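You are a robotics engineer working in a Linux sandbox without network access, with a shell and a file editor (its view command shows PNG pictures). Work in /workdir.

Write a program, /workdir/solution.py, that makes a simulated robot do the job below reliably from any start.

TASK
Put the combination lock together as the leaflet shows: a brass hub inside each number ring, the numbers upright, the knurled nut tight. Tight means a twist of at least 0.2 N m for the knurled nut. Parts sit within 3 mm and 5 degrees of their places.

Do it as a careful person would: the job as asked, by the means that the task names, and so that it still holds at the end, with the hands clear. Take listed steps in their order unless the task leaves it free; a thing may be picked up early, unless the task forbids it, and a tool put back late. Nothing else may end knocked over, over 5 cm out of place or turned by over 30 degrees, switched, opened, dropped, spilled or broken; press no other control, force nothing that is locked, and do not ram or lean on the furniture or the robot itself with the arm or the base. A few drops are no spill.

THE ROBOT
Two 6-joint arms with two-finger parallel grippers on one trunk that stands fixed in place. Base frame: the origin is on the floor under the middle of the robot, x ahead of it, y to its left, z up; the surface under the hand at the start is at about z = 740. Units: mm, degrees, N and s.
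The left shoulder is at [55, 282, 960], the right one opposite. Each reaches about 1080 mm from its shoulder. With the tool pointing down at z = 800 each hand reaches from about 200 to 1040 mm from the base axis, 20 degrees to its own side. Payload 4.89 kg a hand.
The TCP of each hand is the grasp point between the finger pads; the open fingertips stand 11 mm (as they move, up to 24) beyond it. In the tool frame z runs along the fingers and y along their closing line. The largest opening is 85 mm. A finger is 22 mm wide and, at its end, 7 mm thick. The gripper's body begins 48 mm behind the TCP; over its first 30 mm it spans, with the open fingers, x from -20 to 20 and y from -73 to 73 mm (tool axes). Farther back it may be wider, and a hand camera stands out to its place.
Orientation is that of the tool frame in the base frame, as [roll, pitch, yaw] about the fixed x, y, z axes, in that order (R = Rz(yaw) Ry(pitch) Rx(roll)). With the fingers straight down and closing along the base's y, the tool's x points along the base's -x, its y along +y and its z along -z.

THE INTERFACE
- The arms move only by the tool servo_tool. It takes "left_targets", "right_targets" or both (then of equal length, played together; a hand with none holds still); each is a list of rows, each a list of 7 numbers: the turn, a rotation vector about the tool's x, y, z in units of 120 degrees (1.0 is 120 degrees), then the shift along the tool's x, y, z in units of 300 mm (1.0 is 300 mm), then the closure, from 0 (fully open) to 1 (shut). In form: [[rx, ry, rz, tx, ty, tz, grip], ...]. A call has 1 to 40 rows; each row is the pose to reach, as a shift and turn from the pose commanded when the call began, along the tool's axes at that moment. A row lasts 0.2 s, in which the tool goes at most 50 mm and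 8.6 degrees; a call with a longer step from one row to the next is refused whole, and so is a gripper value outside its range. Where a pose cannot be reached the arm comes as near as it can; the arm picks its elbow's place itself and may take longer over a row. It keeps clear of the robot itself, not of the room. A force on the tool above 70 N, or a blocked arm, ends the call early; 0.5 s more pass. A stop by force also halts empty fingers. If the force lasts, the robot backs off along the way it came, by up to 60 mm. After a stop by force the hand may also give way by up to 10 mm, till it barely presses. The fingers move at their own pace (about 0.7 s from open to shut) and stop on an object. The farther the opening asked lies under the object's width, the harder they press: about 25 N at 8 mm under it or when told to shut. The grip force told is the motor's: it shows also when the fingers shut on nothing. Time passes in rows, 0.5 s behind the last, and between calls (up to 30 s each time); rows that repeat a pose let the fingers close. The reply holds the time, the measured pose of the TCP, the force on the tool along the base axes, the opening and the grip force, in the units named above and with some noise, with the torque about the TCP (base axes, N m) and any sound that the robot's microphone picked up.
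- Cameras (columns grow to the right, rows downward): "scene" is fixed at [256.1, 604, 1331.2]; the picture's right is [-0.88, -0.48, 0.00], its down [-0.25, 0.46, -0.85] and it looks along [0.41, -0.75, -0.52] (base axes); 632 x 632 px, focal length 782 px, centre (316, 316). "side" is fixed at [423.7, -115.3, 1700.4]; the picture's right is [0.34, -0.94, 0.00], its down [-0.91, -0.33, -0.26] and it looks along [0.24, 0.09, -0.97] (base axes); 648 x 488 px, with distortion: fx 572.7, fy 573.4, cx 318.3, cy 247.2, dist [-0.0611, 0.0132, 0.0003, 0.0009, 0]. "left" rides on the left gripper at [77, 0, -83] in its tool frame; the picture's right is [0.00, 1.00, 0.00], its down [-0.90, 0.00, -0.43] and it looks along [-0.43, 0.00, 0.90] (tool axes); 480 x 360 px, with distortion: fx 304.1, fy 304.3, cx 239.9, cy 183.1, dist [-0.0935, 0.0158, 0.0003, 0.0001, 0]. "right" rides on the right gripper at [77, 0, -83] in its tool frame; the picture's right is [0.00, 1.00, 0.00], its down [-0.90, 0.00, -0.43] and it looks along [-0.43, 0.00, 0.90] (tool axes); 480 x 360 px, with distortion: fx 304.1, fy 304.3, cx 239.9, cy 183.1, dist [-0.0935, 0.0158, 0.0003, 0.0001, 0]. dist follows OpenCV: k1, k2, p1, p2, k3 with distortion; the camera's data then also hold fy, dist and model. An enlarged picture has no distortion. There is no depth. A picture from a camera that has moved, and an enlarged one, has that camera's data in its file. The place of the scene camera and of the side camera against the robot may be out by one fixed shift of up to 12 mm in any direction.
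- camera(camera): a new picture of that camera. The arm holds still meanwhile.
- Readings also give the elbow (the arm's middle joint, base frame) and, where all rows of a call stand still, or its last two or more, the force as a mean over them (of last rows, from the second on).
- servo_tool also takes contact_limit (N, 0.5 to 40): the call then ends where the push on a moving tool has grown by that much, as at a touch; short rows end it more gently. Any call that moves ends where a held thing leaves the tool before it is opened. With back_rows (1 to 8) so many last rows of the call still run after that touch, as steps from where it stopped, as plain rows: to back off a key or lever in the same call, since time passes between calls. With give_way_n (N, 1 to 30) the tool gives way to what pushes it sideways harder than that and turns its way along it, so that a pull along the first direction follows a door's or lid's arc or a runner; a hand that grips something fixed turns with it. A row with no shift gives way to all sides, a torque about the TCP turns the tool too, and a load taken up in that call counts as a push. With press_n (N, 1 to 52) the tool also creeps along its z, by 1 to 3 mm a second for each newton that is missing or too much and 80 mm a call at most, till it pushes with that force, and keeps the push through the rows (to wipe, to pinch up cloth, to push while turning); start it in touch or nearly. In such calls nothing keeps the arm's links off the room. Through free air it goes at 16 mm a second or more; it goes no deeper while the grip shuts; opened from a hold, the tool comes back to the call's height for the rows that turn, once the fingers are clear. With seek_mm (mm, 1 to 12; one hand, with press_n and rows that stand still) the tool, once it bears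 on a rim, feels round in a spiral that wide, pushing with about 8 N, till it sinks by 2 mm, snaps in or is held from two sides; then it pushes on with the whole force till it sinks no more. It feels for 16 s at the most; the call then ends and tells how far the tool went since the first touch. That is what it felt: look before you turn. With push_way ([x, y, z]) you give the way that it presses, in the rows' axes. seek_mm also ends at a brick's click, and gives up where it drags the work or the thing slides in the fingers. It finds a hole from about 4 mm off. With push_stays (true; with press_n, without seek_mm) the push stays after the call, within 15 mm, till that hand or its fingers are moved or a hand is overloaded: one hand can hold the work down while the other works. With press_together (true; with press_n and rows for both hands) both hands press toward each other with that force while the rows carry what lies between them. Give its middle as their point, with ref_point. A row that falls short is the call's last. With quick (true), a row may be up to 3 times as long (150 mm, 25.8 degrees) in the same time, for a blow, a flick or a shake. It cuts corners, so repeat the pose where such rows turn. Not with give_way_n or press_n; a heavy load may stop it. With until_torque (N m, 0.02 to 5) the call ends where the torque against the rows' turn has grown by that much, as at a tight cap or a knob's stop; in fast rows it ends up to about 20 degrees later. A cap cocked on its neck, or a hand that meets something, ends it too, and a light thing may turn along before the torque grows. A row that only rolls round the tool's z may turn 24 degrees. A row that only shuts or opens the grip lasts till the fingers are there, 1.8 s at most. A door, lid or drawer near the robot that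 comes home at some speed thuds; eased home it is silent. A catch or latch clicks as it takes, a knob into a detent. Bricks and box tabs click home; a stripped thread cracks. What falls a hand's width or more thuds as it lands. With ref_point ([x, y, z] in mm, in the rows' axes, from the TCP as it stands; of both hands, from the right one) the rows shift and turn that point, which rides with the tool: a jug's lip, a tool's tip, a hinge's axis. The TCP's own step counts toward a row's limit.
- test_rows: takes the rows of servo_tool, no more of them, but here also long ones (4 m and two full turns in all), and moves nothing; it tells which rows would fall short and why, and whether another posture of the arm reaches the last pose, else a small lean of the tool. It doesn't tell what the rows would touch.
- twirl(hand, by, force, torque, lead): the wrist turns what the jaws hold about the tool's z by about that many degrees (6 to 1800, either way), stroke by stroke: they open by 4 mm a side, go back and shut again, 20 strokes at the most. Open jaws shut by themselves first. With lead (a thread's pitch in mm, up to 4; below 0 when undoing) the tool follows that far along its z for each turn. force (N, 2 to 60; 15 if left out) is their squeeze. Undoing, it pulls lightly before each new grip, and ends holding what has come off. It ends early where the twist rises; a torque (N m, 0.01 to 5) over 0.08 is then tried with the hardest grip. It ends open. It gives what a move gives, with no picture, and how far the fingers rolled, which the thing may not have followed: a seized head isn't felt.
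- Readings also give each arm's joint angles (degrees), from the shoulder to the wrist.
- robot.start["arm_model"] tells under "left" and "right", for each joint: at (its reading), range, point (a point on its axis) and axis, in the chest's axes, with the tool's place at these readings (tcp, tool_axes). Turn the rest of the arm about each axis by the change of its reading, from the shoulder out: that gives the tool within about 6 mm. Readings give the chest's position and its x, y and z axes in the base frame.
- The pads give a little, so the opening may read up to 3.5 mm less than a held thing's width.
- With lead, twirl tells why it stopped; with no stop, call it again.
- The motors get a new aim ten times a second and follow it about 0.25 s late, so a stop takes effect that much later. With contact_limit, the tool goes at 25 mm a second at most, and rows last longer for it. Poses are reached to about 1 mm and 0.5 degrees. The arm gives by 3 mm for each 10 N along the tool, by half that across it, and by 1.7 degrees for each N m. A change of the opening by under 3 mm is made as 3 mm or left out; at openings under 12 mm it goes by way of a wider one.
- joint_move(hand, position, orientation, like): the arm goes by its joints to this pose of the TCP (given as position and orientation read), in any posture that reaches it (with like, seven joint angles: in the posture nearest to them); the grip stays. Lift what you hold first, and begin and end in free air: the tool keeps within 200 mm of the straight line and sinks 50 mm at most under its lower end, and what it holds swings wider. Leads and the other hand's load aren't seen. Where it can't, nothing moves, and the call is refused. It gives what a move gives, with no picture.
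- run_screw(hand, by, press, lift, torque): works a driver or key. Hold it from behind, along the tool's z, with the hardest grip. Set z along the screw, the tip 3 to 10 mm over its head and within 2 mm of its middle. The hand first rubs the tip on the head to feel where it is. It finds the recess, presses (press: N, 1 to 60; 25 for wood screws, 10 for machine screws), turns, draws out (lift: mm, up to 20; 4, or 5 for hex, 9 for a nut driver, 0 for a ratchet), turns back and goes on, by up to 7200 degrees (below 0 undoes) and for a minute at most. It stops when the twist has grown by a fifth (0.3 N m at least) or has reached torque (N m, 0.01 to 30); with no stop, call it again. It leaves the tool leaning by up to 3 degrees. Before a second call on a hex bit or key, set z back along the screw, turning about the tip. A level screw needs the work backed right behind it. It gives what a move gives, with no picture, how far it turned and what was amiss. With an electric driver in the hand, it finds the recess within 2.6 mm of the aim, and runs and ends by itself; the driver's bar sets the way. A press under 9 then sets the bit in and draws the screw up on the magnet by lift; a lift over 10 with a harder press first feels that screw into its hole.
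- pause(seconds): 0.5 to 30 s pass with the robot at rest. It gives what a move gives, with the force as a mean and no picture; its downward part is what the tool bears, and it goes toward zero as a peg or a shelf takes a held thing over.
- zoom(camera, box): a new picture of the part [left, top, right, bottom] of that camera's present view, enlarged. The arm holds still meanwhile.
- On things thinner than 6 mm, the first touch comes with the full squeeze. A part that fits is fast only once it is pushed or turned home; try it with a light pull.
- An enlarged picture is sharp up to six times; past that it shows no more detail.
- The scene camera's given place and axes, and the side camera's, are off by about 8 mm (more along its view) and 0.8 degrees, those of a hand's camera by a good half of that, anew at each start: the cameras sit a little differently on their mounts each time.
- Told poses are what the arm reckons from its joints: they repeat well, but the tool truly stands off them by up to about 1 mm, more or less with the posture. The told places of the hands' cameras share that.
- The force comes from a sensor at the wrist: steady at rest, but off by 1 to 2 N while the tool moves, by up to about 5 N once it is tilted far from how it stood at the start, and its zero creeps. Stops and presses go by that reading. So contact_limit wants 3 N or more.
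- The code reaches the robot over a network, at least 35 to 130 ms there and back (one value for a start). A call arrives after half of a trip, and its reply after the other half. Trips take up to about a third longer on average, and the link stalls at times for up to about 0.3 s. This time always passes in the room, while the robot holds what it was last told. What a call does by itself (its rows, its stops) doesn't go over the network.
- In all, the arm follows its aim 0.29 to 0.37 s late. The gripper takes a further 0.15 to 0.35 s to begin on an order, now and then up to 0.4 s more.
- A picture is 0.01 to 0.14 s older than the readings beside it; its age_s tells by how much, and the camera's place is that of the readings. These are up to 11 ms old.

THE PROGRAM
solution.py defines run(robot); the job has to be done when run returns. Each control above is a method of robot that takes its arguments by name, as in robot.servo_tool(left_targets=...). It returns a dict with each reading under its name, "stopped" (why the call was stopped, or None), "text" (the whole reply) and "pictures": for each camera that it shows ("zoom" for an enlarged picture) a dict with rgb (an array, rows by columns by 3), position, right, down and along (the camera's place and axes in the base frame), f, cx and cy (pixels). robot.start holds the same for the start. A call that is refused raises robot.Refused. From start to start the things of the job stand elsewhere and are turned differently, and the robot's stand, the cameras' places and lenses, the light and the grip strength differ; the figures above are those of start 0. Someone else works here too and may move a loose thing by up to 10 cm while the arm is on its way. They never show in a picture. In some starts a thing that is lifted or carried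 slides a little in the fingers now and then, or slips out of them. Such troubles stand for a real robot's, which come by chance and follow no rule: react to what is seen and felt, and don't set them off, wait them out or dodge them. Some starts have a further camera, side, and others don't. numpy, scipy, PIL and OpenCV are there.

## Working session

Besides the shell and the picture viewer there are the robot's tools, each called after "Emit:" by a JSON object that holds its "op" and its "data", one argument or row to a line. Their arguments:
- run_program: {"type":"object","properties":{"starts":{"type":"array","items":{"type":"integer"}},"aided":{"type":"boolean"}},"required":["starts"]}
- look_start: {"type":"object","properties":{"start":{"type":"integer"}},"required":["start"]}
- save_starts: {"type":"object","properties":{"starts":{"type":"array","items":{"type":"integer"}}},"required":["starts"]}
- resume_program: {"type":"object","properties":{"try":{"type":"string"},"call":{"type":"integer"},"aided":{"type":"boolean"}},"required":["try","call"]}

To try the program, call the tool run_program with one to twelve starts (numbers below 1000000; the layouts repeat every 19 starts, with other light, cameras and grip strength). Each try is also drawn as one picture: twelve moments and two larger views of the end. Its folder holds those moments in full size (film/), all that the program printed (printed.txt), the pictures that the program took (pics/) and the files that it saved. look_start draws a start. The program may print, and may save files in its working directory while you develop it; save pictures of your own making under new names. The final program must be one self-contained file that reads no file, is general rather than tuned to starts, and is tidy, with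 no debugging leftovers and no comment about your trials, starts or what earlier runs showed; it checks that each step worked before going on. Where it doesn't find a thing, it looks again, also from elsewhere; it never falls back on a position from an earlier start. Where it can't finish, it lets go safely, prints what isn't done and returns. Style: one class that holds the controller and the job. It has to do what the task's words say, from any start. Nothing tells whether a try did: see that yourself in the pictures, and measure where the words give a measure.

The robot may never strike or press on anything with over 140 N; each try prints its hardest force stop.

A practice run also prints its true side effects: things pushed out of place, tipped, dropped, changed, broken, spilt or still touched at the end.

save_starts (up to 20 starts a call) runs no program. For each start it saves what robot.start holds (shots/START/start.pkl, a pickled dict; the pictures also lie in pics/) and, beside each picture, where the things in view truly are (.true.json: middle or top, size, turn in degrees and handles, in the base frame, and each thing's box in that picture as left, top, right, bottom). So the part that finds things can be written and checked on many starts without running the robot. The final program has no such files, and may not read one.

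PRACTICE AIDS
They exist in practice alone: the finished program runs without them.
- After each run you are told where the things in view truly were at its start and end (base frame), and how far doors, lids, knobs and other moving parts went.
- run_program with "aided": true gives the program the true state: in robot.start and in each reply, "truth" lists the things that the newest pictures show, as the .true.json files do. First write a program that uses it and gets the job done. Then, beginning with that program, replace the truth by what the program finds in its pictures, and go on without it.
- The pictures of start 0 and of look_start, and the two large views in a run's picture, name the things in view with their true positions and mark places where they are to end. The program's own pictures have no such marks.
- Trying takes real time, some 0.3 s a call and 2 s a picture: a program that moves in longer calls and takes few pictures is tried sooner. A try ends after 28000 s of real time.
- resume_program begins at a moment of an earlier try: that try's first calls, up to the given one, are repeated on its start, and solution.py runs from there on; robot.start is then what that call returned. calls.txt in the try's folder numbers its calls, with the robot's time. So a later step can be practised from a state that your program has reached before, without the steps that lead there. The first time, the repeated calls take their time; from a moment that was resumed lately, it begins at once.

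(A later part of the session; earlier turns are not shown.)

```bash
cd /workdir; sed -n 420,820p dev/main.py
```

```text
        return rough and self.locate(picture, profile, rough.centre, [UP], 4)

    def axes_near(self, axis, spread, spacing):
        """Directions that cover a cone round an axis."""
        axes = self.frame(axis)
        return [axis] + [
            axes @ self.turn(around * UP) @ self.turn([0, tilt, 0]) @ UP
            for tilt in np.arange(spacing, spread + 1, spacing)
            for around in np.linspace(0, 360, int(360 * np.sin(np.radians(tilt)) / spacing) + 1, endpoint=False)]

    @staticmethod
    @lru_cache(maxsize=None)
    def number_band():
        """A ring's side unrolled twice, in cells of 1 degree by 0.3 mm."""
        band = np.zeros((37, 360), np.float32)
        for digit in range(10):
            glyph = cv2.putText(np.zeros((140, 120), np.uint8), str(digit), (10, 120),
                                cv2.FONT_HERSHEY_SIMPLEX, 4, 255, 14)
            x, y, width, height = cv2.boundingRect(glyph)
            half = round(11 * width / height)
            band[7:30, 36 * digit + 18 - half:36 * digit + 18 + half] = cv2.resize(
                glyph[y:y + height, x:x + width], (2 * half, 23), interpolation=cv2.INTER_AREA)
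        return np.hstack([band, band])

    def read_numbers(self, picture, fit):
        """A fitted ring's axis, turned round if the numbers stand on their heads along it."""
        def strokes(image):
            image = np.ascontiguousarray(image, np.float32)
            image = cv2.GaussianBlur(image, (0, 0), 0.8) - cv2.GaussianBlur(image, (0, 0), 4)
            return image - image.mean(0)

        right = self.unit(np.cross(fit.axis, picture.eye - fit.centre))
        around = np.radians(np.arange(-55, 56))[:, None]
        rim = SHAPES["ring"][0] * (np.cos(around) * np.cross(right, fit.axis) + np.sin(around) * right)
        pixels = self.project(picture, fit.centre + rim + np.linspace(4.2, -4.2, 29)[:, None, None] * fit.axis)
        side = map_coordinates(cv2.GaussianBlur(picture.rgb.mean(2), (0, 0), 0.7),
                               [pixels[..., 1], pixels[..., 0]], order=1)
        upright, inverted = [max(cv2.matchTemplate(strokes(self.number_band()[top:top + 29]), strokes(view),
                                                   cv2.TM_CCOEFF_NORMED).max() for top in range(9))
                             for view in (side, side[::-1, ::-1])]
        return -fit.axis if inverted > max(upright + 0.06, 0.55) else fit.axis

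    # ----------------------------------------------------------------- the bench

    def board_z(self, hand):
        return self.tip_z[hand] - TIP_OVER_BOARD

    def on_board(self, points):
        """Level coordinates along the board's short and long side, from the spindle."""
        return (points[..., :2] - self.tip[:2]) @ self.board_axes

    def from_board(self, x, y, z):
        return np.append(self.tip[:2] + self.board_axes @ [x, y], z)

    @staticmethod
    def line_votes(edges, direction):
        """For each offset from -1500 to 1500 mm, the length of edge that faces a direction."""
        places, normals, weights = edges
        facing = normals @ direction > 0.97
        votes = np.histogram(places[facing] @ direction, np.arange(-1500.5, 1501), weights=weights[facing])[0]
        return gaussian_filter1d(votes, 2.5)

    def find_board(self, picture, z):
        """The middle and the axes of the light rectangle of the board's size."""
        places, normals, lengths = self.flat_edges(picture, z)
        edges = places, normals, lengths * np.minimum(picture.contrast / 0.5, 1)

        def fits(yaws):
            for yaw in yaws:
                axes = self.turn(yaw * UP)[:2, :2]
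                sides = [(self.line_votes(edges, way), self.line_votes(edges, -way)[::-1]) for way in axes.T]
                for scale in np.arange(0.95, 1.051, 0.005):
                    votes = [np.sqrt(np.roll(near, half) * np.roll(far, -half))
                             for (near, far), half in zip(sides, (scale * BOARD_SIZE / 2).astype(int))]
                    yield sum(v.max() for v in votes), yaw, axes @ [v.argmax() - 1500 for v in votes], axes

        rough = max(fits(range(-90, 90)), key=lambda fit: fit[0])[1]
        return max(fits(rough + np.linspace(-1, 1, 21)), key=lambda fit: fit[0])[2:]

    def find_leaflet(self, picture, z):
        """The leaflet's front foot: the strongest long edge from dark to light beyond the board."""
        places, normals, lengths = self.flat_edges(picture, z)
        beyond = self.on_board(places)[:, 0]
        beyond = (beyond > BOARD_SIZE[0] / 2 + 10) & (beyond < 400)
        edges = places, normals, lengths * picture.contrast * beyond
        frames = [self.board_axes @ self.turn(yaw * UP)[:2, :2] for yaw in np.arange(-25, 25, 0.25)]
        axes = max(frames, key=lambda axes: self.line_votes(edges, axes[:, 0]).max())
        front = self.line_votes(edges, axes[:, 0]).argmax() - 1500
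        across, along = (places @ axes).T
        foot = (abs(across - front) < 3) & (normals @ axes[:, 0] > 0.97) & beyond
        weights = np.histogram(along[foot], np.arange(-1500.5, 1501), weights=edges[2][foot])[0]
        weights = np.convolve(weights, np.ones(int(LEAFLET_WIDTH)), "same")
        if lengths[foot].sum() < 120:
            return None
        middles = np.flatnonzero(weights > 0.97 * weights.max()) - 1500
        return SimpleNamespace(axes=axes, front=front, low=middles[0] - LEAFLET_WIDTH / 2,
                               high=middles[-1] + LEAFLET_WIDTH / 2)

    def find_lock(self):
        """Finds the board from high up, the barrel in its middle and the leaflet behind it."""
        spots = [(570, 80), (570, -150), (570, 300), (430, 0), (700, 0)]
        if self.tip is not None:
            spots.insert(0, self.tip[:2] - [70, 0])
        for spot in spots:
            hand = self.view(np.array([*spot, TABLE_Z]), 450)
            if not hand:
                continue
            overview = self.shoot(hand, np.array([*spot, TABLE_Z]), 1000)
            middle, axes = self.find_board(overview, self.board_z(hand))
            guess = np.append(middle, self.tip_z[hand])
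            if not any(self.reaches(arm, guess + 90 * UP, self.down()) for arm in self.hands_for(guess)):
                continue
            picture = self.shoot(self.view(guess, 90), guess - 30 * UP, 50)
            fit = self.locate_barrel(picture, guess)
            if fit:
                self.tip = self.to_plane(picture, self.project(picture, fit.centre), guess[2])
                self.board_axes = axes
                self.leaflet = self.find_leaflet(overview, self.board_z(hand) - BOARD_THICKNESS)
                return
        raise RuntimeError("the lock barrel was not found")

    def calibrate(self, hand):
        """Learns how the hand's camera truly sits by looking at the barrel from several sides."""
        sights, tip = [], self.tip
        for yaw, lean, height, aside in ((0, 0, 60, 0), (80, 0, 55, 30), (-80, 0, 55, -30), (-30, 38, 70, 0),
                                         (30, 38, 70, 0), (0, 0, 170, 80), (0, 10, 170, -80), (0, -15, 60, 0)):
            axes = self.down(yaw, lean)
            position = tip + axes @ [-15, aside, -height]
            if not self.reaches(hand, position, axes):
                continue
            self.travel(hand, position, axes)
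            picture = self.shoot(hand, tip - 30 * UP, 42)
            fit = self.locate_barrel(picture, tip)
            if fit and fit.score > FAIR_FIT:
                sights.append((picture, (fit.centre - picture.eye) @ picture.axes, fit.axis @ picture.axes))
                result = least_squares(self.calibration_errors, np.r_[self.mount[hand], tip, 0, 0],
                                       args=(sights,), loss="soft_l1")
                self.mount[hand], tip = result.x[:6], result.x[6:9]
        if len(sights) < 4 or np.median(abs(result.fun)) > 1.5:
            raise RuntimeError(f"the {hand} camera could not be calibrated")
        self.tip, self.tip_z[hand] = tip, tip[2]

    def calibration_errors(self, values, sights):
        mount, tip, lean = values[:6], values[6:9], values[9:]
        errors = [mount / [8, 8, 12, 1, 1, 1], lean / 0.3]
        for picture, place, axis in sights:
            axes = picture.given_axes @ self.turn(mount[3:])
            miss = picture.given_eye + picture.given_axes @ mount[:3] + axes @ place - tip
            errors += [miss @ axes / [0.25, 0.25, 0.5], (np.degrees((axes @ axis)[:2]) - lean) / 0.2]
        return np.concatenate(errors)

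    @staticmethod
    def half_height(part):
        """How far a part reaches over and under its middle, as it lies."""
        _, face, _, _, height = SHAPES[part.kind]
        return face * np.hypot(*part.axis[:2]) + height / 2 * abs(part.axis[2])

    @staticmethod
    def on_edge(part):
        return abs(part.axis[2]) < 0.55

    def fit_loose(self, hand, picture, kind, guess, axes):
        """The fit of a part that rests on something near a place of unsure height, or None."""
        profile = self.part_profile(kind)
        rough = self.locate(picture, profile, guess, axes, 16, (0,), enough=FAINT_FIT)
        if not rough:
            return None
        fit = self.locate(picture, profile, rough.centre, [rough.axis], 3, range(-18, 19, 6), enough=rough.score)
        part = SimpleNamespace(kind=kind, **vars(fit or rough))
        ground = self.board_z(hand) + self.relief(part.centre[None], -SHAPES[kind][0])[0]
        resting = ground + self.half_height(part)
        mere_line = kind == "washer" and abs(part.axis @ self.unit(picture.eye - part.centre)) < 0.4
        if part.score < POOR_FIT or mere_line or not -8 < part.centre[2] - resting < 50:
            return None
        part.centre = self.to_plane(picture, self.project(picture, part.centre), max(part.centre[2], resting))
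        return part

    def identify(self, hand, guess):
        """The best fit of any kind of part near a place, any way up, or None."""
        picture, parts = self.shoot(hand, guess, 38), []
        for axes in ([UP], self.axes_near(UP, 90, 11.25)):
            if not any(part.score > SURE_FIT for part in parts):
                parts += filter(None, (self.fit_loose(hand, picture, kind, guess, axes) for kind in SHAPES))
        return max(parts, key=lambda part: part.score - 0.1 * self.on_edge(part), default=None)

    def note(self, part):
        """Adds a part to the known loose ones unless its place is taken."""
        taken = [self.tip] + [other.centre for other in self.parts]
        if all(np.linalg.norm((part.centre - place)[:2]) > 12 for place in taken):
            self.parts.append(part)
            on_bar = part.kind == "washer" and part.centre[2] > self.tip[2] - TIP_OVER_BOARD + 6
            if on_bar and self.washer_bar is None:
                self.washer_bar = self.on_board(part.centre)

    def examine(self, guess, yaw=0.0):
        """Looks at a place from close by, and notes and returns the part that lies there."""
        hand = self.view(guess, 170, yaw)
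        part = hand and self.identify(hand, guess)
        if not part or part.score < FAIR_FIT or (self.on_edge(part) and not self.confirm(part, yaw)):
            return None
        self.note(part)
        return part

    def confirm(self, part, yaw):
        """Looks from another side, since straight edges can pass for a part that stands on edge."""
        heading = np.degrees(np.arctan2(part.axis[1], part.axis[0]))
        facing = (heading + 90) % 180 - 90
        hand = self.view(part.centre, 150, facing if abs(facing - yaw) > 40 else yaw - np.copysign(45, yaw))
        fit = hand and self.locate(self.shoot(hand, part.centre, 30), self.part_profile(part.kind),
                                   part.centre, [part.axis], 4, enough=FAIR_FIT)
        return fit and np.linalg.norm(fit.centre - part.centre) < 6 and self.angle(fit.axis, part.axis) < 10

    def forget(self, part):
        self.parts = [other for other in self.parts if other is not part]

    def loose(self, kind):
        return [part for part in self.parts if part.kind == kind]

    def missing(self):
        """The kinds of which fewer loose parts are known than the job still needs."""
        needed = [kind for kind, _ in STEPS[self.done:]]
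        return [kind for kind in SHAPES if len(self.loose(kind)) < needed.count(kind)]

    def scan(self, x, y, yaw):
        """Looks over one patch of the bench and examines each cluster of unexplained edges."""
        spot = self.from_board(x, y, self.tip[2] - TIP_OVER_BOARD)
        hand = self.missing() and self.view(spot, 345, yaw)
        if not hand:
            return
        picture = self.shoot(hand, spot, 135)
        places, normals, lengths = self.flat_edges(picture, spot[2])
        local = self.on_board(places)
        straight = abs(normals @ self.board_axes) > 0.96
        rim = (abs(abs(local) - BOARD_SIZE / 2) < 12) | (abs(local).max(1, keepdims=True) < 52)
        lock = [self.from_board(a, b, spot[2] + c) for a, b, c in product((-39, 39), (-39, 39), (0, 33))]
        lock += [self.from_board(a, b, spot[2] + 32) for a, b in product((-50, 50), (-14, 14))]
        lock += [self.tip + [a, b, 2] for a, b in product((-8, 8), repeat=2)]
        lock = cv2.convexHull(self.project(picture, np.array(lock)).astype(np.float32))
        clear = [cv2.pointPolygonTest(lock, tuple(pixel), False) < 0 for pixel in picture.edges.tolist()]
        keep = np.array(clear, bool) & ~(rim & straight).any(1) & (self.leaflet_rise(places, 12) <= 0)
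        keep &= places[:, 0] > NEAREST_X
        weights = (lengths * np.clip((picture.contrast - 0.2) / 0.3, 0, 1))[keep]
        places, doubtful = places[keep], []
        for _ in range(14):
            for part in self.parts + doubtful:
                shadow = self.to_plane(picture, self.project(picture, part.centre), spot[2])[:2]
                weights[np.linalg.norm(places - shadow, axis=1) < SHAPES[part.kind][0] + 6] = 0
            places, weights = places[weights > 0], weights[weights > 0]
            groups = cKDTree(places).query_ball_point(places, 24)
            group = max(groups, key=lambda group: weights[group].sum(), default=[])
            if weights[group].sum() < 22 or not self.missing():
                break
            guess = np.append(np.average(places[group], 0, weights[group]), spot[2] + 2)
            part = self.identify(hand, guess)
            weights[np.linalg.norm(places - guess[:2], axis=1) < (12 if part else 24)] = 0
            if part and part.score > SURE_FIT and not self.on_edge(part):
                self.note(part)
            elif part:
                doubtful.append(part)
        for part in doubtful:
            if self.missing():
                self.examine(part.centre)

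    def scan_holder(self, x, y):
        """Looks on and beside one side of the block that holds the barrel, where a scan is blind."""
        self.examine(self.from_board(x, y, self.tip[2] - TIP_OVER_BOARD + 24),
                     np.clip(np.degrees(np.arctan2(-y, -x)), -90, 90))

    def survey(self, kind):
        """Finds the parts round the board; for want of one kind, also farther out and from other sides."""
        near = [(75, 140), (-150, 140), (-150, -140), (75, -140)]
        far = [(75, -330), (-150, -330), (-300, -150), (-300, 150), (-150, 330), (75, 330)]
        for x, y in near + [(75, 0), (-150, 0)]:
            self.scan(x, y, 0)
        looks = [(self.scan_holder, x, y) for x, y in product((34, 0, -34), (0, 34, -34)) if x or y]
        looks += [(self.scan, x, y, 0) for x, y in far]
        looks += [(self.scan, x, y, yaw) for yaw, (x, y) in product((60, -60), near)]
        for look, *where in looks:
            if not self.loose(kind):
                look(*where)

    # ------------------------------------------------------------ planning grasps

    def leaflet_rise(self, points, margin):
        """How high the leaflet's tent stands over the table at these points."""
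        if self.leaflet is None:
            return np.zeros(len(points))
        across, along = (points[:, :2] @ self.leaflet.axes).T
        inward = LEAFLET_DEPTH / 2 + margin - abs(across - self.leaflet.front - LEAFLET_DEPTH / 2)
        within = (along > self.leaflet.low - 10 - margin) & (along < self.leaflet.high + 10 + margin)
        return np.maximum(inward, 0) * within * LEAFLET_HEIGHT / (LEAFLET_DEPTH / 2)

    def relief(self, points, margin, ignore=None):
        """The height over the board of whatever stands within a margin of each point."""
        local = self.on_board(points)
        heights = self.leaflet_rise(points, margin + 2) - BOARD_THICKNESS
        blocks = [((0, 0), BOARD_SIZE / 2, 0), ((0, 0), (37, 37), 27), ((0, 0), (48, 13), 35)]
        if self.washer_bar is not None:
            blocks.append((self.washer_bar, (28, 6), 9))
        for middle, half, top in blocks:
            heights = np.maximum(heights, np.where((abs(local - middle) - half).max(1) < margin, top, -99))
        shoulder = TIP_OVER_BOARD - SPINDLE_LENGTH
        posts = [((0, 0), 7, TIP_OVER_BOARD), ((0, 0), 19, shoulder + STEPS[self.done][1] + 11)]
        for part in self.parts:
            if part is not ignore:
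                top = part.centre[2] + self.half_height(part) - self.tip[2] + TIP_OVER_BOARD
                posts.append((self.on_board(part.centre), SHAPES[part.kind][0] + 2, top + 2.5))
        for middle, radius, top in posts:
            heights = np.maximum(heights, np.where(np.hypot(*(local - middle).T) < radius + margin, top, -99))
        return heights

    def hand_points(self, radius):
        """Points that fill the hand as it shuts on a part, and the clearance that each wants."""
        wide, tip = radius + FINGER_ROOM / 2, self.fingertip(2 * radius)
        boxes = [((-11, 11), (radius, wide + 7.5), (tip - 15, tip), 3.5, 1.0),
                 ((-11, 11), (radius, wide + 14.5), (tip - 38, tip - 5), 5.5, 1.5),
                 ((-19, 19), (0, wide + 32), (-45, tip - 39), 9, 3.5),
                 ((-20, 20), (0, 73), (-105, -45), 10, 3.5),
                 ((-40, 40), (0, 40), (-300, -105), 14, 4),
                 ((-58, -30), (0, 22), (-126, -85), 10, 4),
                 ((38, 101), (0, 15), (-130, -86), 10, 4)]
        points = np.array([(*point, margin) for *spans, pitch, margin in boxes for point in product(
            *(np.linspace(low, high, int((high - low) / pitch) + 2) for low, high in spans))])
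        points = np.vstack([points, points * [1, -1, 1, 1]])
        return points[:, :3], points[:, 3]

    def lowest(self, body, position, axes, slack, ignore=None):
        """The least height of the TCP over the board at which the hand touches nothing."""
        points = body[0] @ axes.T
        return (self.relief(position + points, body[1] * slack, ignore) - points[:, 2]).max()

    @staticmethod
    def pad_cover(kind, centre, axis, tip):
        """The share of a part's height that lies well on the pads; all in the tool frame."""
        line = centre + np.linspace(-0.45, 0.45, 19)[:, None] * SHAPES[kind][4] * axis
        return np.mean((abs(line[:, 0]) < 9) & (line[:, 2] < tip - 0.3))

    def serves(self, hand, lean):
        """Whether a hand can work at the spindle with this lean."""
        return -20 < lean < 25 and self.reaches(hand, self.tip + [30, 0, 50], self.down(0, lean))

    def plan_grasp(self, part):
        """The best way down onto a part, across its axis and clear of everything else."""
        kind, body = part.kind, self.hand_points(SHAPES[part.kind][0])
        tip, height = self.fingertip(2 * SHAPES[kind][0]), SHAPES[kind][4]
        if np.hypot(*part.axis[:2]) < 0.12:
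            axis, yaws = UP * np.sign(part.axis[2]), range(-100, 101, 10)
        else:
            axis, heading = part.axis, np.degrees(np.arctan2(part.axis[1], part.axis[0]))
            yaws = [yaw for yaw in (heading - 180, heading, heading + 180) if abs(yaw) < MAX_YAW]
        if kind not in ONE_WAY_UP and axis[2] < 0:
            axis = -axis
        failed = [bad for bad in self.bad_grasps if np.linalg.norm(bad.centre - part.centre) < 8]
        options = []
        for yaw in yaws:
            aligned = -self.lean_for(axis @ self.down(yaw))
            leans = {*np.arange(-MAX_LEAN, MAX_LEAN + 1, 7.5), np.clip(aligned, -MAX_LEAN, MAX_LEAN)}
            for lean, offset, slack in product(leans, (0, -2, 2, -4, 4, -6, 6, -8, 8), SLACK_COSTS):
                askew = abs(self.lean_for(axis @ self.down(yaw, lean)))
                cost = askew / (3 if kind == "nut" else 10) + abs(offset) / 3 + abs(yaw) / 100
                cost += SLACK_COSTS[slack]
                cost += sum(2 for bad in failed if (bad.yaw - yaw + 25) % 180 < 50 and abs(bad.lean - lean) < 10)
                options.append((cost, yaw, lean, offset, slack))
        best = None
        for cost, yaw, lean, offset, slack in sorted(options):
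            if best and cost >= best.cost:
                break
            axes = self.down(yaw, lean)
            depth = height / 2 - 2 if kind != "washer" else 4
            position = part.centre + axes @ [offset, 0, depth - tip]
            hands = [hand for hand in self.hands_for(position) if self.gets_down_to(hand, position, axes)]
            if not hands:
                continue
            serving = [hand for hand in hands if self.serves(hand, self.lean_for(axis @ axes))]
            hand = (serving or hands)[0]
            floor = self.board_z(hand) + self.lowest(body, position, axes, slack, part)
            shallow = max(floor - position[2], 0) if kind == "washer" else 0
            position[2] = max(position[2], floor + (min(1.5 * slack, 1.8) if kind != "washer" else 0.2))
            cover = self.pad_cover(kind, (part.centre - position) @ axes, axis @ axes, tip)
            cost += 8 * max(0.8 - cover, 0) + 2 * shallow + 3 * (not serving)
            if cover > 0.35 and not (best and cost >= best.cost):
                best = SimpleNamespace(cost=cost, hand=hand, position=position, axes=axes, yaw=yaw,
                                       lean=lean, part=part, centre=part.centre, touch_down=shallow > 1.5)
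        return best

    def handiest(self, kind):
        """The best grasp on any known loose part of a kind, or None."""
        plans = filter(None, map(self.plan_grasp, self.loose(kind)))
        return min(plans, key=lambda plan: plan.cost, default=None)

    # ------------------------------------------------------------- handling parts

    def relook(self, hand, part):
        """Measures a loose part afresh. Returns False if it isn't seen in its place."""
        picture = self.shoot(hand, part.centre, SHAPES[part.kind][0] + 10)
        fit = self.locate(picture, self.part_profile(part.kind), part.centre, self.axes_near(part.axis, 10, 10), 8)
        if not fit or np.linalg.norm(fit.centre - part.centre) > 14:
            return False
        part.centre = fit.centre
        part.axis = self.read_numbers(picture, fit) if part.kind == "ring" else fit.axis
        return True
```

```bash
cd /workdir; sed -n 820,1200p dev/main.py
```

```text
        return True

    def hover(self, plan):
        """Brings the open hand over a grasp unless it is nearly there. Returns True if it had to move."""
        now, now_axes = self.aim[plan.hand]
        self.opening[plan.hand] = 2 * SHAPES[plan.part.kind][0] + FINGER_ROOM
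        above = plan.position + 32 * UP
        if (plan.hand == self.active and np.linalg.norm(now - above) < 4
                and np.linalg.norm(self.rotvec(now_axes.T @ plan.axes)) < 4):
            return False
        self.travel(plan.hand, above, plan.axes)
        return True

    def approach(self, plan):
        """Goes over a part and looks again, also from the sides. Returns the grasp that suits it now."""
        part = plan.part
        self.hover(plan)
        for _ in range(3):
            in_sight = self.relook(plan.hand, part)
            sides = filter(None, (self.view(part.centre, 150, yaw) for yaw in (90, -90)))
            if not (in_sight or any(self.relook(hand, part) for hand in sides)):
                self.forget(part)
                raise RuntimeError(f"the {part.kind} is no longer where it was")
            plan = self.plan_grasp(part)
            if not plan:
                raise RuntimeError(f"the {part.kind} is hemmed in")
            if not (self.hover(plan) and in_sight):
                break
        return plan

    def slide_to_edge(self, hand, part):
        """Pushes a flat washer till it leans on an edge of the board, so the fingers get down beside it."""
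        radius, place = SHAPES[part.kind][0], self.on_board(part.centre)
        body, tip = self.hand_points(FORK_OPENING / 2), self.fingertip(FORK_OPENING)
        level = self.from_board(*place, self.board_z(hand) + tip)
        ways = sorted((abs(way) @ BOARD_SIZE / 2 - way @ place, *self.board_axes @ way)
                      for way in np.vstack([np.eye(2), -np.eye(2)]))
        for (to_edge, x, y), half_turn in product(ways, (0, -180, 180)):
            way, yaw = np.array([x, y, 0]), np.degrees(np.arctan2(y, x)) + half_turn
            axes = self.down(yaw)
            path = level + np.linspace(-radius - 14, to_edge - 15, 30)[:, None] * way
            if (ways[0][0] > 0 and abs(yaw) < MAX_YAW
                    and self.relief(path + (radius + 14) * way, radius - 2, part).max() <= 0
                    and all(self.lowest(body, position, axes, 1.2, part) < tip + 0.1
                            and self.gets_down_to(hand, position, axes) for position in path)):
                break
        else:
            return False
        self.forget(part)
        self.opening[hand] = FORK_OPENING
        self.travel(hand, path[0] + 10 * UP, axes)
        self.move(hand, path[0] - 4 * UP, step=2, contact_limit=3)
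        gliding = (self.aim[hand][0][2] - level[2] + 0.6) * UP
        self.move(hand, path[0] + gliding)
        self.move(hand, path[-1] + gliding, step=7, contact_limit=6)
        self.move(hand, self.aim[hand][0] - 4 * way)
        self.examine(level + (to_edge + 8) * way - tip * UP)
        return True

    def grips(self, hand, kind):
        return (-4 < self.reading[hand + "_finger_gap"] - 2 * SHAPES[kind][0] < 2
                and self.reading[hand + "_grasp_force"] > 4)

    def pick(self, kind):
        """Takes the handiest loose part of a kind and lifts it."""
        if kind in self.missing():
            self.survey(kind)
        plan = self.handiest(kind)
        if not plan:
            for part in self.loose(kind):
                self.forget(part)
                self.examine(part.centre)
            plan = self.handiest(kind)
        if not plan:
            self.parts.clear()
            self.maybe_on_spindle = True
            raise RuntimeError(f"no {kind} was found that can be gripped")
        plan = self.approach(plan)
        hand, part, width = plan.hand, plan.part, 2 * SHAPES[kind][0]
        if plan.touch_down and self.slide_to_edge(hand, part):
            raise RuntimeError(f"the {kind} lay too flat to be gripped and was slid to the board's edge")
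        self.move(hand, plan.position + 16 * UP, plan.axes, step=10)
        self.forget(part)
        self.bad_grasps.append(plan)  # Until the part is up.
        if plan.touch_down:
            self.opening[hand] -= FINGER_ROOM / 2
            self.move(hand, plan.position - 4 * UP, step=2, contact_limit=3)
        else:
            self.move(hand, plan.position, step=4, contact_limit=5)
        position, axes = self.pose(hand)
        if position[2] - plan.position[2] > 2.5 + plan.touch_down:
            self.parts.clear()
            raise RuntimeError(f"the fingers met something beside the {kind}")
        for squeeze in (1.4, 6) if plan.touch_down else (10,):
            self.set_fingers(hand, width - squeeze)
        if not self.grips(hand, kind):
            self.set_fingers(hand, width + FINGER_ROOM)
            raise RuntimeError(f"the fingers missed the {kind}")
        self.held = SimpleNamespace(kind=kind, hand=hand, axis=part.axis @ axes,
                                    centre=(part.centre - position) @ axes * [1, 0, 1])
        if plan.touch_down:  # So shallow a grip is tried out where a slip does no harm.
            self.move(hand, position + 2.5 * UP, step=0.1)
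        self.rise(hand)
        self.bad_grasps.pop()

    def measure_held(self):
        """Measures how the part sits in the fingers. Returns False if it can't be made out."""
        held = self.held
        if not self.grips(held.hand, held.kind):
            raise RuntimeError(f"the {held.kind} has slipped out")
        position, axes = self.pose(held.hand)
        centre = position + axes @ held.centre
        picture = self.shoot(held.hand, centre, SHAPES[held.kind][0] + 7)
        for spread, reach in ((12, 4), (48, 10)):
            tilts = [axes @ self.turn([0, tilt, 0]) @ held.axis for tilt in range(-spread, spread + 1, 6)]
            fit = self.locate(picture, self.part_profile(held.kind), centre, tilts, reach,
                              np.arange(-reach, reach + 1, 3.3))
            if fit:
                if held.kind == "ring":
                    fit.axis = self.read_numbers(picture, fit)
                elif held.kind not in ONE_WAY_UP and fit.axis @ axes[:, 2] > 0:
                    fit.axis = -fit.axis
                held.centre, held.axis = (fit.centre - position) @ axes, fit.axis @ axes
                # The fingers centre what they grip, so a sideways offset is the camera's.
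                offset = np.clip(held.centre[1], -2, 2)
                self.mount[held.hand][0] -= offset
                held.centre[1] -= offset
                return True
        return False

    def sits_well(self):
        """Whether the held part can go onto the spindle from this grip."""
        held = self.held
        tip = self.fingertip(2 * SHAPES[held.kind][0])
        return (self.serves(held.hand, self.lean_for(held.axis))
                and self.pad_cover(held.kind, held.centre, held.axis, tip) > 0.3
                and self.fingers_below() < 8)

    def fingers_below(self):
        """How far the fingertips stand out under the held part."""
        held = self.held
        tip = self.fingertip(2 * SHAPES[held.kind][0])
        return max((held.centre - [x, 0, tip]) @ held.axis for x in (-10, 10)) - SHAPES[held.kind][4] / 2

    def release(self):
        held, self.held = self.held, None
        self.set_fingers(held.hand, 2 * SHAPES[held.kind][0] + FINGER_ROOM)
        self.rise(held.hand)

    def lay_down(self):
        """Sets the held part on a free place of the board, as nearly upright as the hand can."""
        held = self.held
        hand, body = held.hand, self.hand_points(SHAPES[held.kind][0])
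        lean = np.clip(self.lean_for(held.axis), -MAX_LEAN, MAX_LEAN)
        spots = [self.from_board(x, y, self.board_z(hand))
                 for x, y in product(range(-70, 71, 20), range(-220, 221, 20))]
        spots = [spot for spot in spots
                 if any(self.serves(arm, 0) and self.gets_down_to(arm, spot, self.down()) for arm in HANDS)]
        spots.sort(key=lambda spot: np.linalg.norm(spot - self.aim[hand][0]))
        for room, yaw, spot in product((55, 35), (0, -45, 45, -90, 90), spots):
            axes = self.down(yaw, lean)
            position = spot - axes @ held.centre
            if self.relief(spot[None], room)[0] <= 0 and self.gets_down_to(hand, position, axes):
                floor = self.board_z(hand) + self.lowest(body, position, axes, 3)
                if floor < position[2] + 20:
                    break
        else:
            raise RuntimeError(f"there is no free place for the {held.kind}")
        self.travel(hand, position + 40 * UP, axes)
        self.move(hand, position - 2 * UP, step=3, contact_limit=3)
        self.move(hand, self.aim[hand][0] + 0.3 * UP)
        self.release()
        part = self.examine(spot + 6 * UP)
        if part and part.axis @ axes @ held.axis < 0:
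            part.axis = -part.axis

    # ------------------------------------------------------------------ assembling

    def seat(self):
        """The middle of the present part once it is home, as the working hand reckons it."""
        kind, level = STEPS[self.done]
        return np.append(self.tip[:2], self.tip_z[self.active] - SPINDLE_LENGTH + level + SHAPES[kind][4] / 2)

    def upright_pose(self, centre):
        """The hand's pose that holds the part upright with its middle at a point."""
        axes = self.down(0, self.lean_for(self.held.axis))
        axes = self.turn(np.degrees(np.cross(axes @ self.held.axis, UP))) @ axes
        return centre - axes @ self.held.centre, axes

    def measure_tip(self, hand):
        """Measures the spindle's tip from beside it. Returns False if it isn't there."""
        tip = np.append(self.tip[:2], self.tip_z[hand])
        picture = self.shoot(hand, tip - 8 * UP, 20)
        fit = self.locate(picture, self.barrel_profile(), tip, [UP], 8, (0,), tilt_play=0.3, enough=FAINT_FIT)
        if not fit or (fit.score < POOR_FIT and np.linalg.norm(fit.centre - tip) > 3):
            return False
        self.tip = self.to_plane(picture, self.project(picture, fit.centre), tip[2])
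        return True

    def thread_on(self):
        """Lowers the held part over the spindle. Returns False if it needs a better grip."""
        held = self.held
        hand, half = held.hand, SHAPES[held.kind][4] / 2
        for _ in range(3):
            if not self.sits_well():
                return False
            self.travel(hand, *self.upright_pose(np.append(self.tip[:2] + [30, 0], self.tip_z[hand] + half + 18)))
            if not (self.measure_held() and self.sits_well()):
                return False
            if not self.measure_tip(hand):
                self.find_lock()
                continue
            below = max(self.fingers_below(), 0)
            self.maybe_on_spindle = True
            self.move(hand, *self.upright_pose(self.tip + (half + below + 6) * UP), step=15)
            home = self.tip + (half - 2) * UP if held.kind == "nut" else self.seat() + below * UP
            beyond = 3 if held.kind == "nut" else 1
            self.move(hand, *self.upright_pose(home - beyond * UP), step=4, contact_limit=7)
            if held.kind == "nut":
                self.measure_held()
            position, axes = self.pose(hand)
            miss = position + axes @ held.centre - home
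            if miss[2] < 2.5 and np.linalg.norm(miss[:2]) < 1.8:
                return True
            self.rise(hand)
        return False

    def find_on_spindle(self):
        """The fit of the present part if the spindle passes through it, seated or not."""
        kind, hand, seat = STEPS[self.done][0], self.active, self.seat()
        profile, play = self.part_profile(kind), max(SHAPES[kind][3] - 4.2, 2.2)
        rises = np.arange(0, self.tip[2] + SHAPES[kind][4] - seat[2], 5)
        for yaw, lean in ((0, 0), (50, 15), (-50, 15)):
            axes = self.down(yaw, lean)
            self.travel(hand, self.tip - 54 * axes[:, 2], axes)
            fit = self.locate(self.shoot(hand, seat + 4 * UP, 28), profile, seat, [UP], 2.5, (0,))
            if fit and self.is_seated(fit):
                return fit
            picture = self.shoot(hand, seat + rises.mean() * UP, 30 + rises.mean() / 2)
            fits = [self.locate(picture, profile, seat + rise * UP, self.axes_near(UP, 24, 12), 6, (0,),
                                enough=FAIR_FIT) for rise in rises]
            fits = [fit for fit in fits if fit and fit.centre[2] > seat[2] - 2
                    and np.linalg.norm((fit.centre - seat)[:2]) < play]
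            if fits:
                return max(fits, key=lambda fit: fit.score)
        return None

    def is_seated(self, fit):
        return np.linalg.norm(fit.centre - self.seat()) < 2.5 and self.angle(fit.axis, UP) < 4

    def grip_on_spindle(self, fit, yaw):
        """Grips a part that is on the spindle, with the hand upright and centred on the spindle."""
        kind, hand = STEPS[self.done][0], self.active
        radius, height = SHAPES[kind][0], SHAPES[kind][4]
        depth = self.fingertip(2 * radius) - max(height / 2 - 2.5, 0.5)
        position = np.append(self.tip[:2], fit.centre[2] + depth)
        self.opening[hand] = 2 * (radius + np.linalg.norm((fit.centre - position)[:2])) + FINGER_ROOM
        self.travel(hand, position + 20 * UP, self.down(yaw))
        self.move(hand, position, step=4, contact_limit=5)
        self.set_fingers(hand, 2 * radius - 10)
        self.held = SimpleNamespace(kind=kind, hand=hand, centre=depth * UP, axis=-UP)
        if not self.grips(hand, kind):
            self.maybe_on_spindle = False
            raise RuntimeError(f"the fingers missed the {kind} on the spindle")

    def settle(self, fit):
        """Centres and levels a part that hangs on the spindle by gripping it from two sides."""
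        for yaw in (0, 90):
            if fit and not self.is_seated(fit):
                self.grip_on_spindle(fit, yaw)
                self.move(self.active, self.seat() + (self.held.centre[2] - 1) * UP, step=4, contact_limit=7)
                self.release()
                fit = self.find_on_spindle()
        return bool(fit) and self.is_seated(fit)

    def can_twirl(self):
        """Whether the held nut lies on the wrist's axis, with room for the fingers as it runs down."""
        held = self.held
        return abs(held.centre[0]) < 1.2 and abs(self.lean_for(held.axis)) < 2 and self.fingers_below() < -1

    def twirl(self, by, calls=5, **options):
        """Turns the nut along its thread until something stops it, and tells what did."""
        hand, stopped = self.held.hand, None
        for _ in range(calls):
            stopped = self.call("twirl", hand=hand, by=by, force=20, lead=np.sign(by) * THREAD_PITCH,
                                **options)["stopped"]
            self.aim[hand] = self.pose(hand)
            if stopped:
                break
        return stopped or ""

    def fasten(self, was_seated=False):
        """Runs the held nut down. Returns True if it ends tight on the collar."""
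        tight = "torque asked for" in self.twirl(1200, 1 if was_seated else 4, torque=NUT_TORQUE)
        self.release()
        fit = self.find_on_spindle()
        jammed, spins = tight and fit and not self.is_seated(fit), fit and was_seated and not tight
        if jammed or spins:
            self.grip_on_spindle(fit, 0)
            self.twirl(-1200)
            if spins:
                self.held.axis = -self.held.axis  # The thread takes from one side only.
            raise RuntimeError(f"the nut {'jammed' if jammed else 'only spun round'} and was taken off again")
        return tight

    def do_step(self):
        """One attempt at the present step of the leaflet. Returns True once it is done."""
        kind = STEPS[self.done][0]
        if self.held and not self.grips(self.held.hand, self.held.kind):
            self.release()
        fit = self.maybe_on_spindle and not self.held and self.find_on_spindle()
        if not fit:
            self.maybe_on_spindle = False
            if not self.held:
                self.pick(kind)
            if not self.thread_on():
                self.maybe_on_spindle = False
                self.lay_down()
                return False
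            if kind == "nut" and self.can_twirl():
                return self.fasten()
            self.release()
            fit = self.find_on_spindle()
            if not fit:
                return kind != "nut"  # The hand felt it reach its seat, and no picture says otherwise.
        if kind == "nut":
            self.grip_on_spindle(fit, 0)
            return self.fasten(self.is_seated(fit))
        return self.settle(fit)

    def get_ready(self):
        """Finds the lock and calibrates both hand cameras on it."""
        for hand in HANDS:
            self.park(hand)
        self.find_lock()
        for hand in HANDS:
            self.calibrate(hand)
        self.find_lock()
        return True

    def persist(self, action, attempts):
        """Tries an action until it reports success, for so many attempts or so long at most."""
        deadline = self.reading["time_s"] + PATIENCE_S
        for _ in range(attempts):
            if self.reading["time_s"] > deadline:
                break
            try:
                if action():
                    return True
            except TROUBLES as trouble:
                print(f"Trouble: {trouble}.")
        return False

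    def clear_hands(self):
        """Sets down whatever is still held and takes the working hand away."""
        if self.held and self.grips(self.held.hand, self.held.kind):
            self.lay_down()
        elif self.held:
            self.release()
        if self.active:
            self.park(self.active)
        return True

    def assemble(self):
        ready = self.persist(self.get_ready, 3)
        while ready and self.done < len(STEPS) and self.persist(self.do_step, ATTEMPTS):
            self.done += 1
            self.maybe_on_spindle = False
        self.persist(self.clear_hands, 3)
        if self.done < len(STEPS):
            print("Not done. Still to be put on:", ", ".join(kind for kind, _ in STEPS[self.done:]))
        else:
            print("The lock is put together and the nut is tight.")


def run(robot):
    LockAssembler(robot).assemble()
```

```bash
cd /workdir; cat dev/hooks.py; cat /tmp/F.py; cat dev/faults.py; cat dev/summ.py
```

```text
# ---- development hooks
import os, time, traceback, pickle, sys
np.set_printoptions(precision=2, suppress=True, linewidth=170)
T0=time.time()
class TimeUp(BaseException): pass
class Dev(LockAssembler):
    n=0; nz=0
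    def log(s,*a):
        print(f'[{s.n}|{s.reading["time_s"]:.0f}s|{time.time()-T0:.0f}]',*a,file=LOG,flush=True)
    def call(s,control,**k):
        if time.time()-T0>2700: raise TimeUp
        r=super().call(control,**k); s.n+=1
        if control=='zoom': s.nz+=1
        extra=[x for x in r['text'].split('\n') if x and not x.startswith(('left','right','chest','time','stops so far'))]
        if control not in('zoom','camera') and (r['stopped'] or extra or len(k)>1):
            h=k.get('hand') or ('left' if 'left_targets' in k else 'right')
            s.log('  ',control,h,r[h+'_position'],r[h+'_orientation'],'F',r[h+'_contact_force'],'M',r[h+'_moment'],'gap',r[h+'_finger_gap'],[e[:60] if 'as was asked' in e else e for e in extra],r['stopped'] if r['stopped'] not in extra else '')
        return r
    def locate(s,picture,profile,centre,axes,reach,depths=(-4,0,4),tilt_play=15.0,enough=POOR_FIT):
        t=time.process_time()
        fit=super().locate(picture,profile,centre,axes,reach,depths,tilt_play,-1)
        if enough==0: return fit
        who=sys._getframe(1).f_code.co_name
        if who.startswith('<') or who=='locate_barrel': who=sys._getframe(2).f_code.co_name
        if who=='find_on_spindle' and len(axes)>1: who='thorough'
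        if who=='fit_loose': return fit if fit and fit.score>enough else None
        kind=next((k for k in SHAPES if s.part_profile(k)==profile),'barrel')
        if fit is None: s.log('locate',who,kind,'NONE'); return None
        ok=fit.score>enough
        s.log('ID' if who in('identify','examine','thorough') else 'locate',who,kind,f'z{s.nz}',fit.centre,'d',fit.centre-centre,'tilt',np.degrees(np.arcsin(fit.axis[:2])),f'score {fit.score:.2f}',len(axes),f'{time.process_time()-t:.1f}s','' if ok else 'REJ')
        if ok or who not in('identify','examine','thorough'):
            im=picture.rgb.copy()
            for u in s.outline(picture,profile,fit.centre,fit.axis,70)[1]: cv2.circle(im,(int(u[0]+.5),int(u[1]+.5)),1,(0,255,0),-1)
            cv2.imwrite(f'o{s.nz:03d}_{who}_{kind}_{len(axes)}_{fit.score:.2f}.jpg',im[...,::-1])
        return fit if ok else None
    def identify(s,hand,guess):
        p=super().identify(hand,guess); who=sys._getframe(1).f_code.co_name.replace('scan','identify')
        if p: s.log('ID',who,p.kind,f'z{s.nz}',p.centre,'d',p.centre-guess,'tilt',np.degrees(np.arcsin(p.axis[:2])),f'score {p.score:.2f}',1,'0s',hand)
        else: s.log('ID none',who,f'z{s.nz}',guess)
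        return p
    def confirm(s,part,yaw):
        r=super().confirm(part,yaw); s.log('CONFIRM',part.kind,part.centre,bool(r)); return r
    def move(s,hand,position,axes=None,*a,**k):
        before=s.aim[hand]
        try: return super().move(hand,position,axes,*a,**k)
        except RuntimeError as e:
            s.log('MOVE FAILED',hand,before[0],'->',position,'got',s.pose(hand)[0],s.reading[hand+'_orientation'],s.reading[hand+'_joint angles']); raise
    def calibrate(s,h):
        super().calibrate(h); s.log('CAL',h,s.mount[h],s.tip)
    def find_lock(s,*a):
        super().find_lock(*a); s.log('LOCK',s.tip,np.degrees(np.arctan2(s.board_axes[1,0],s.board_axes[0,0])),s.leaflet and (s.leaflet.front,round(s.leaflet.low),round(s.leaflet.high),np.degrees(s.leaflet.axes[1,0]).round(1)))
    def survey(s,*a):
        r=super().survey(*a); s.log('SURVEY',[(p.kind,*np.round(p.centre).astype(int).tolist(),int(s.angle(p.axis,UP))) for p in s.parts],'missing',s.missing()); return r
    def plan_grasp(s,part):
        t=time.process_time(); p=super().plan_grasp(part)
        if p: s.log('plan',part.kind,part.centre,p.hand,f'cost {p.cost:.1f} yaw {np.degrees(np.arctan2(-p.axes[0,1],p.axes[1,1])):.0f} lean {np.degrees(np.arcsin(-p.axes[2,0])):.0f} in hand',(part.centre-p.position)@p.axes,f'{time.process_time()-t:.1f}s')
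        else: s.log('plan',part.kind,part.centre,'NONE')
        return p
    def read_numbers(s,p,f):
        a=super().read_numbers(p,f); b=super().read_numbers(p,SimpleNamespace(centre=f.centre,axis=-f.axis))
        s.log('NUMBERS','unread' if a@b<0 else 'kept' if a@f.axis>0 else 'FLIPPED',a); return a
    def measure_held(s):
        c,a=s.held.centre,s.held.axis; r=super().measure_held()
        s.log('HELD',s.held.kind,r,c,'->',s.held.centre,f'lean {s.lean_for(a):.1f} -> {s.lean_for(s.held.axis):.1f} roll {np.degrees(s.held.axis[1]):.1f} below {s.fingers_below():.1f} gap',s.reading[s.held.hand+'_finger_gap']); return r
    def release(s,*a):
        h=s.held; p,R=s.pose(h.hand); s.log('RELEASE',h.kind,'over seat',p+R@h.centre-s.seat(),'F',s.reading[h.hand+'_contact_force']); return super().release(*a)
    def do_step(s):
        s.log('==== STEP',s.done,STEPS[s.done][0])
        pickle.dump({k:v for k,v in vars(s).items() if k not in('robot','reading','do_step')},open(f'state{s.n:03d}.pkl','wb'))
        try: r=super().do_step()
        except Exception as e: s.log('EXC',repr(e),'' if isinstance(e,RuntimeError) else traceback.format_exc()); raise
        s.log('result',r); return r
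def run(robot):
    global LOG
    LOG=open('log.txt','w'); print(time.ctime(),file=LOG)
    try: (globals().get('Faulty') or Dev)(robot).assemble()
    except TimeUp: print('TIME UP')
    except Exception: traceback.print_exc(file=LOG); raise
    finally: LOG.close()
FAULTS={1:{8:'beside'},3:{10:'beside'},4:{8:'lift'},7:{8:'travel',9:'beside'},12:{6:'beside'},13:{8:'travel'},9:{10:'nutflip'},8:{3:'flip',8:'beside'}}

START_KEYS={(626,634):0,(656,566):1,(526,650):2,(632,538):3,(592,556):4,(535,576):5,(634,567):6,(622,529):7,(597,671):8,(656,554):9,(524,556):10,(536,540):11,(599,635):12,(630,666):13,(618,534):14,(609,547):15,(638,646):16,(606,599):17,(602,528):18}
class Faulty(Dev):
    def __init__(s,robot):
        super().__init__(robot)
        k=np.array([robot.start['left_position'][0],robot.start['right_position'][0]])
        key=min(START_KEYS,key=lambda q:np.abs(k-q).sum())
        s.faults=dict(FAULTS.get(START_KEYS[key],{})) if np.abs(k-key).sum()<2.5 else {}
        s.rev=False
    def due(s,name):
        if s.faults.get(s.done)==name:
            del s.faults[s.done]; s.log('FAULT',name,STEPS[s.done][0]); return True
    def drop(s):
        s.set_fingers(s.held.hand,60); s.set_fingers(s.held.hand,10); raise RuntimeError('injected')
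    def measure_tip(s,hand):
        r=super().measure_tip(hand)
        if s.due('beside'): s.drop()
        if s.due('above'):
            s.maybe_on_spindle=True
            s.move(hand,*s.upright_pose(s.tip+(SHAPES[s.held.kind][4]/2+6)*UP),step=15); s.drop()
        if s.due('offcentre'):
            s.maybe_on_spindle=True
            s.move(hand,*s.upright_pose(s.tip+[3.5,1.5,12]),step=15)
            s.move(hand,*s.upright_pose(s.seat()+[3.5,1.5,12.5]),step=8); s.drop()
        return r
    def read_numbers(s,p,f):
        if not s.rev: return super().read_numbers(p,f)
        return -super().read_numbers(p,SimpleNamespace(centre=f.centre,axis=-f.axis))
    def thread_on(s):
        h=s.held
        if s.due('lift'): s.drop()
        if s.due('travel'):
            p,R=s.upright_pose(np.append(s.tip[:2]+[30,0],s.tip_z[h.hand]+24))
            s.opening[h.hand]=60; s.move(h.hand,p,R); s.set_fingers(h.hand,10); raise RuntimeError('injected')
        if s.rev and s.sits_well():
            s.log('FAULT ring is now upside down'); s.rev=False; h.axis=-h.axis
            h.axis=-h.axis; s.lay_down(); s.only=None; raise RuntimeError('injected')
        return super().thread_on()
    def pick(s,kind):
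        if s.due('flip'):
            s.rev=True
            for p in s.parts:
                if p.kind=='ring': p.axis=-p.axis
        if s.due('nutflip'):
            for p in s.loose('nut'): p.axis=-p.axis
        return super().pick(kind)
    def fasten(s,*a):
        r=super().fasten(*a)
        if r and s.due('undo'):
            s.grip_on_spindle(s.find_on_spindle(),0); s.log('undo ->',s.twirl(-1200)); raise RuntimeError('injected')
        if r and s.due('torque'):
            s.grip_on_spindle(s.find_on_spindle(),0); h=s.active; s.set_fingers(h,0)
            for k in range(1,13):
                s.call('servo_tool',**{h+'_targets':[[0,0,0.6/120,0,0,0,1.0]]*3},until_torque=0.45)
                s.log('TQ',s.reading[h+'_orientation'],s.reading[h+'_moment'])
                if abs(s.reading[h+'_moment'][2])>0.33: break
            s.aim[h]=s.pose(h); s.release()
        return r
import sys,re,glob,collections,numpy as np
S=collections.defaultdict(list); rel=collections.defaultdict(list)
for d in sorted(sum([glob.glob(f'/workdir/runs/{a}*') for a in sys.argv[1:]],[])):
    L=open(d+'/log.txt').read().split('\n'); name=d.split('/')[-1]
    print('##',name,L[-2][:40],'numbers',dict(collections.Counter(re.findall(r'NUMBERS (\w+)','\n'.join(L)))),'ids',len(set(re.findall(r'ID identify \w+ z(\d+)','\n'.join(L)))),
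      'rolled',[int(float(x)) for x in re.findall(r'fingers rolled: ([-\d.]+)','\n'.join(L))], 'cal',[len(x) for x in [re.findall(r'locate calibrate.*s $','\n'.join(L),re.M)]])
    best={}
    for l in L:
        m=re.search(r'(?:locate|ID) (\w+) (\w+) z(\d+) .*score (\S+) (\d+) \S+ ?(REJ)?',l)
        if m and m[1]=='thorough':
            k=(m[3],'S'); best[k]=max(best.get(k,(0,'')),(float(m[4]),m[2]))
        elif m and m[1] in('identify','examine'):
            k=(m[3],('T' if m[5]!='1' else '')+('E' if m[1]=='examine' else '')); best[k]=max(best.get(k,(0,'')),(float(m[4]),m[2]))
        elif m:
            if m[6]: print('   ',l[:170])
            else: S[m[1],m[2]].append((float(m[4]),name,m[3]))
        elif re.search(r'EXC|FAULT|CONFIRM|MOVE FAILED|result False|FLIPPED|NONE|heard|Traceback',l): print('   ',l[:150])
        elif 'twirl' in l and 'stopped' in l and 'torque asked' not in l: print('   ',l[:400])
        m=re.search(r'RELEASE (\w+) over seat \[(.*?)\]',l)
        if m:
            v=np.array(m[2].split(),float)
            if np.hypot(*v[:2])<10: rel[m[1]].append(v)
        m=re.search(r'HELD (\w+) True \[(.*?)\] -> \[(.*?)\] lean (\S+) -> (\S+) roll (\S+)',l)
        if m and (np.linalg.norm(np.array(m[2].split(),float)-np.array(m[3].split(),float))>1.8 or abs(float(m[4])-float(m[5]))>3 or abs(float(m[6]))>2.5): print('   ',l[:170])
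    for (z,t),(sc,k) in best.items():
        if t not in('','E') or sc>0.58: S['identify'+t,k if sc>0.42 else 'none'].append((sc,name,z))
for k,v in sorted(S.items()):
    v.sort(); print(k,len(v),'min',v[:2] if k[1]!='none' else v[-3:],'med',v[len(v)//2][0])
for k,v in rel.items():
    v=np.array(v); print('release',k,len(v),'lat max',np.hypot(*v[:,:2].T).max().round(2),'z',v[:,2].min(),v[:,2].max())
```

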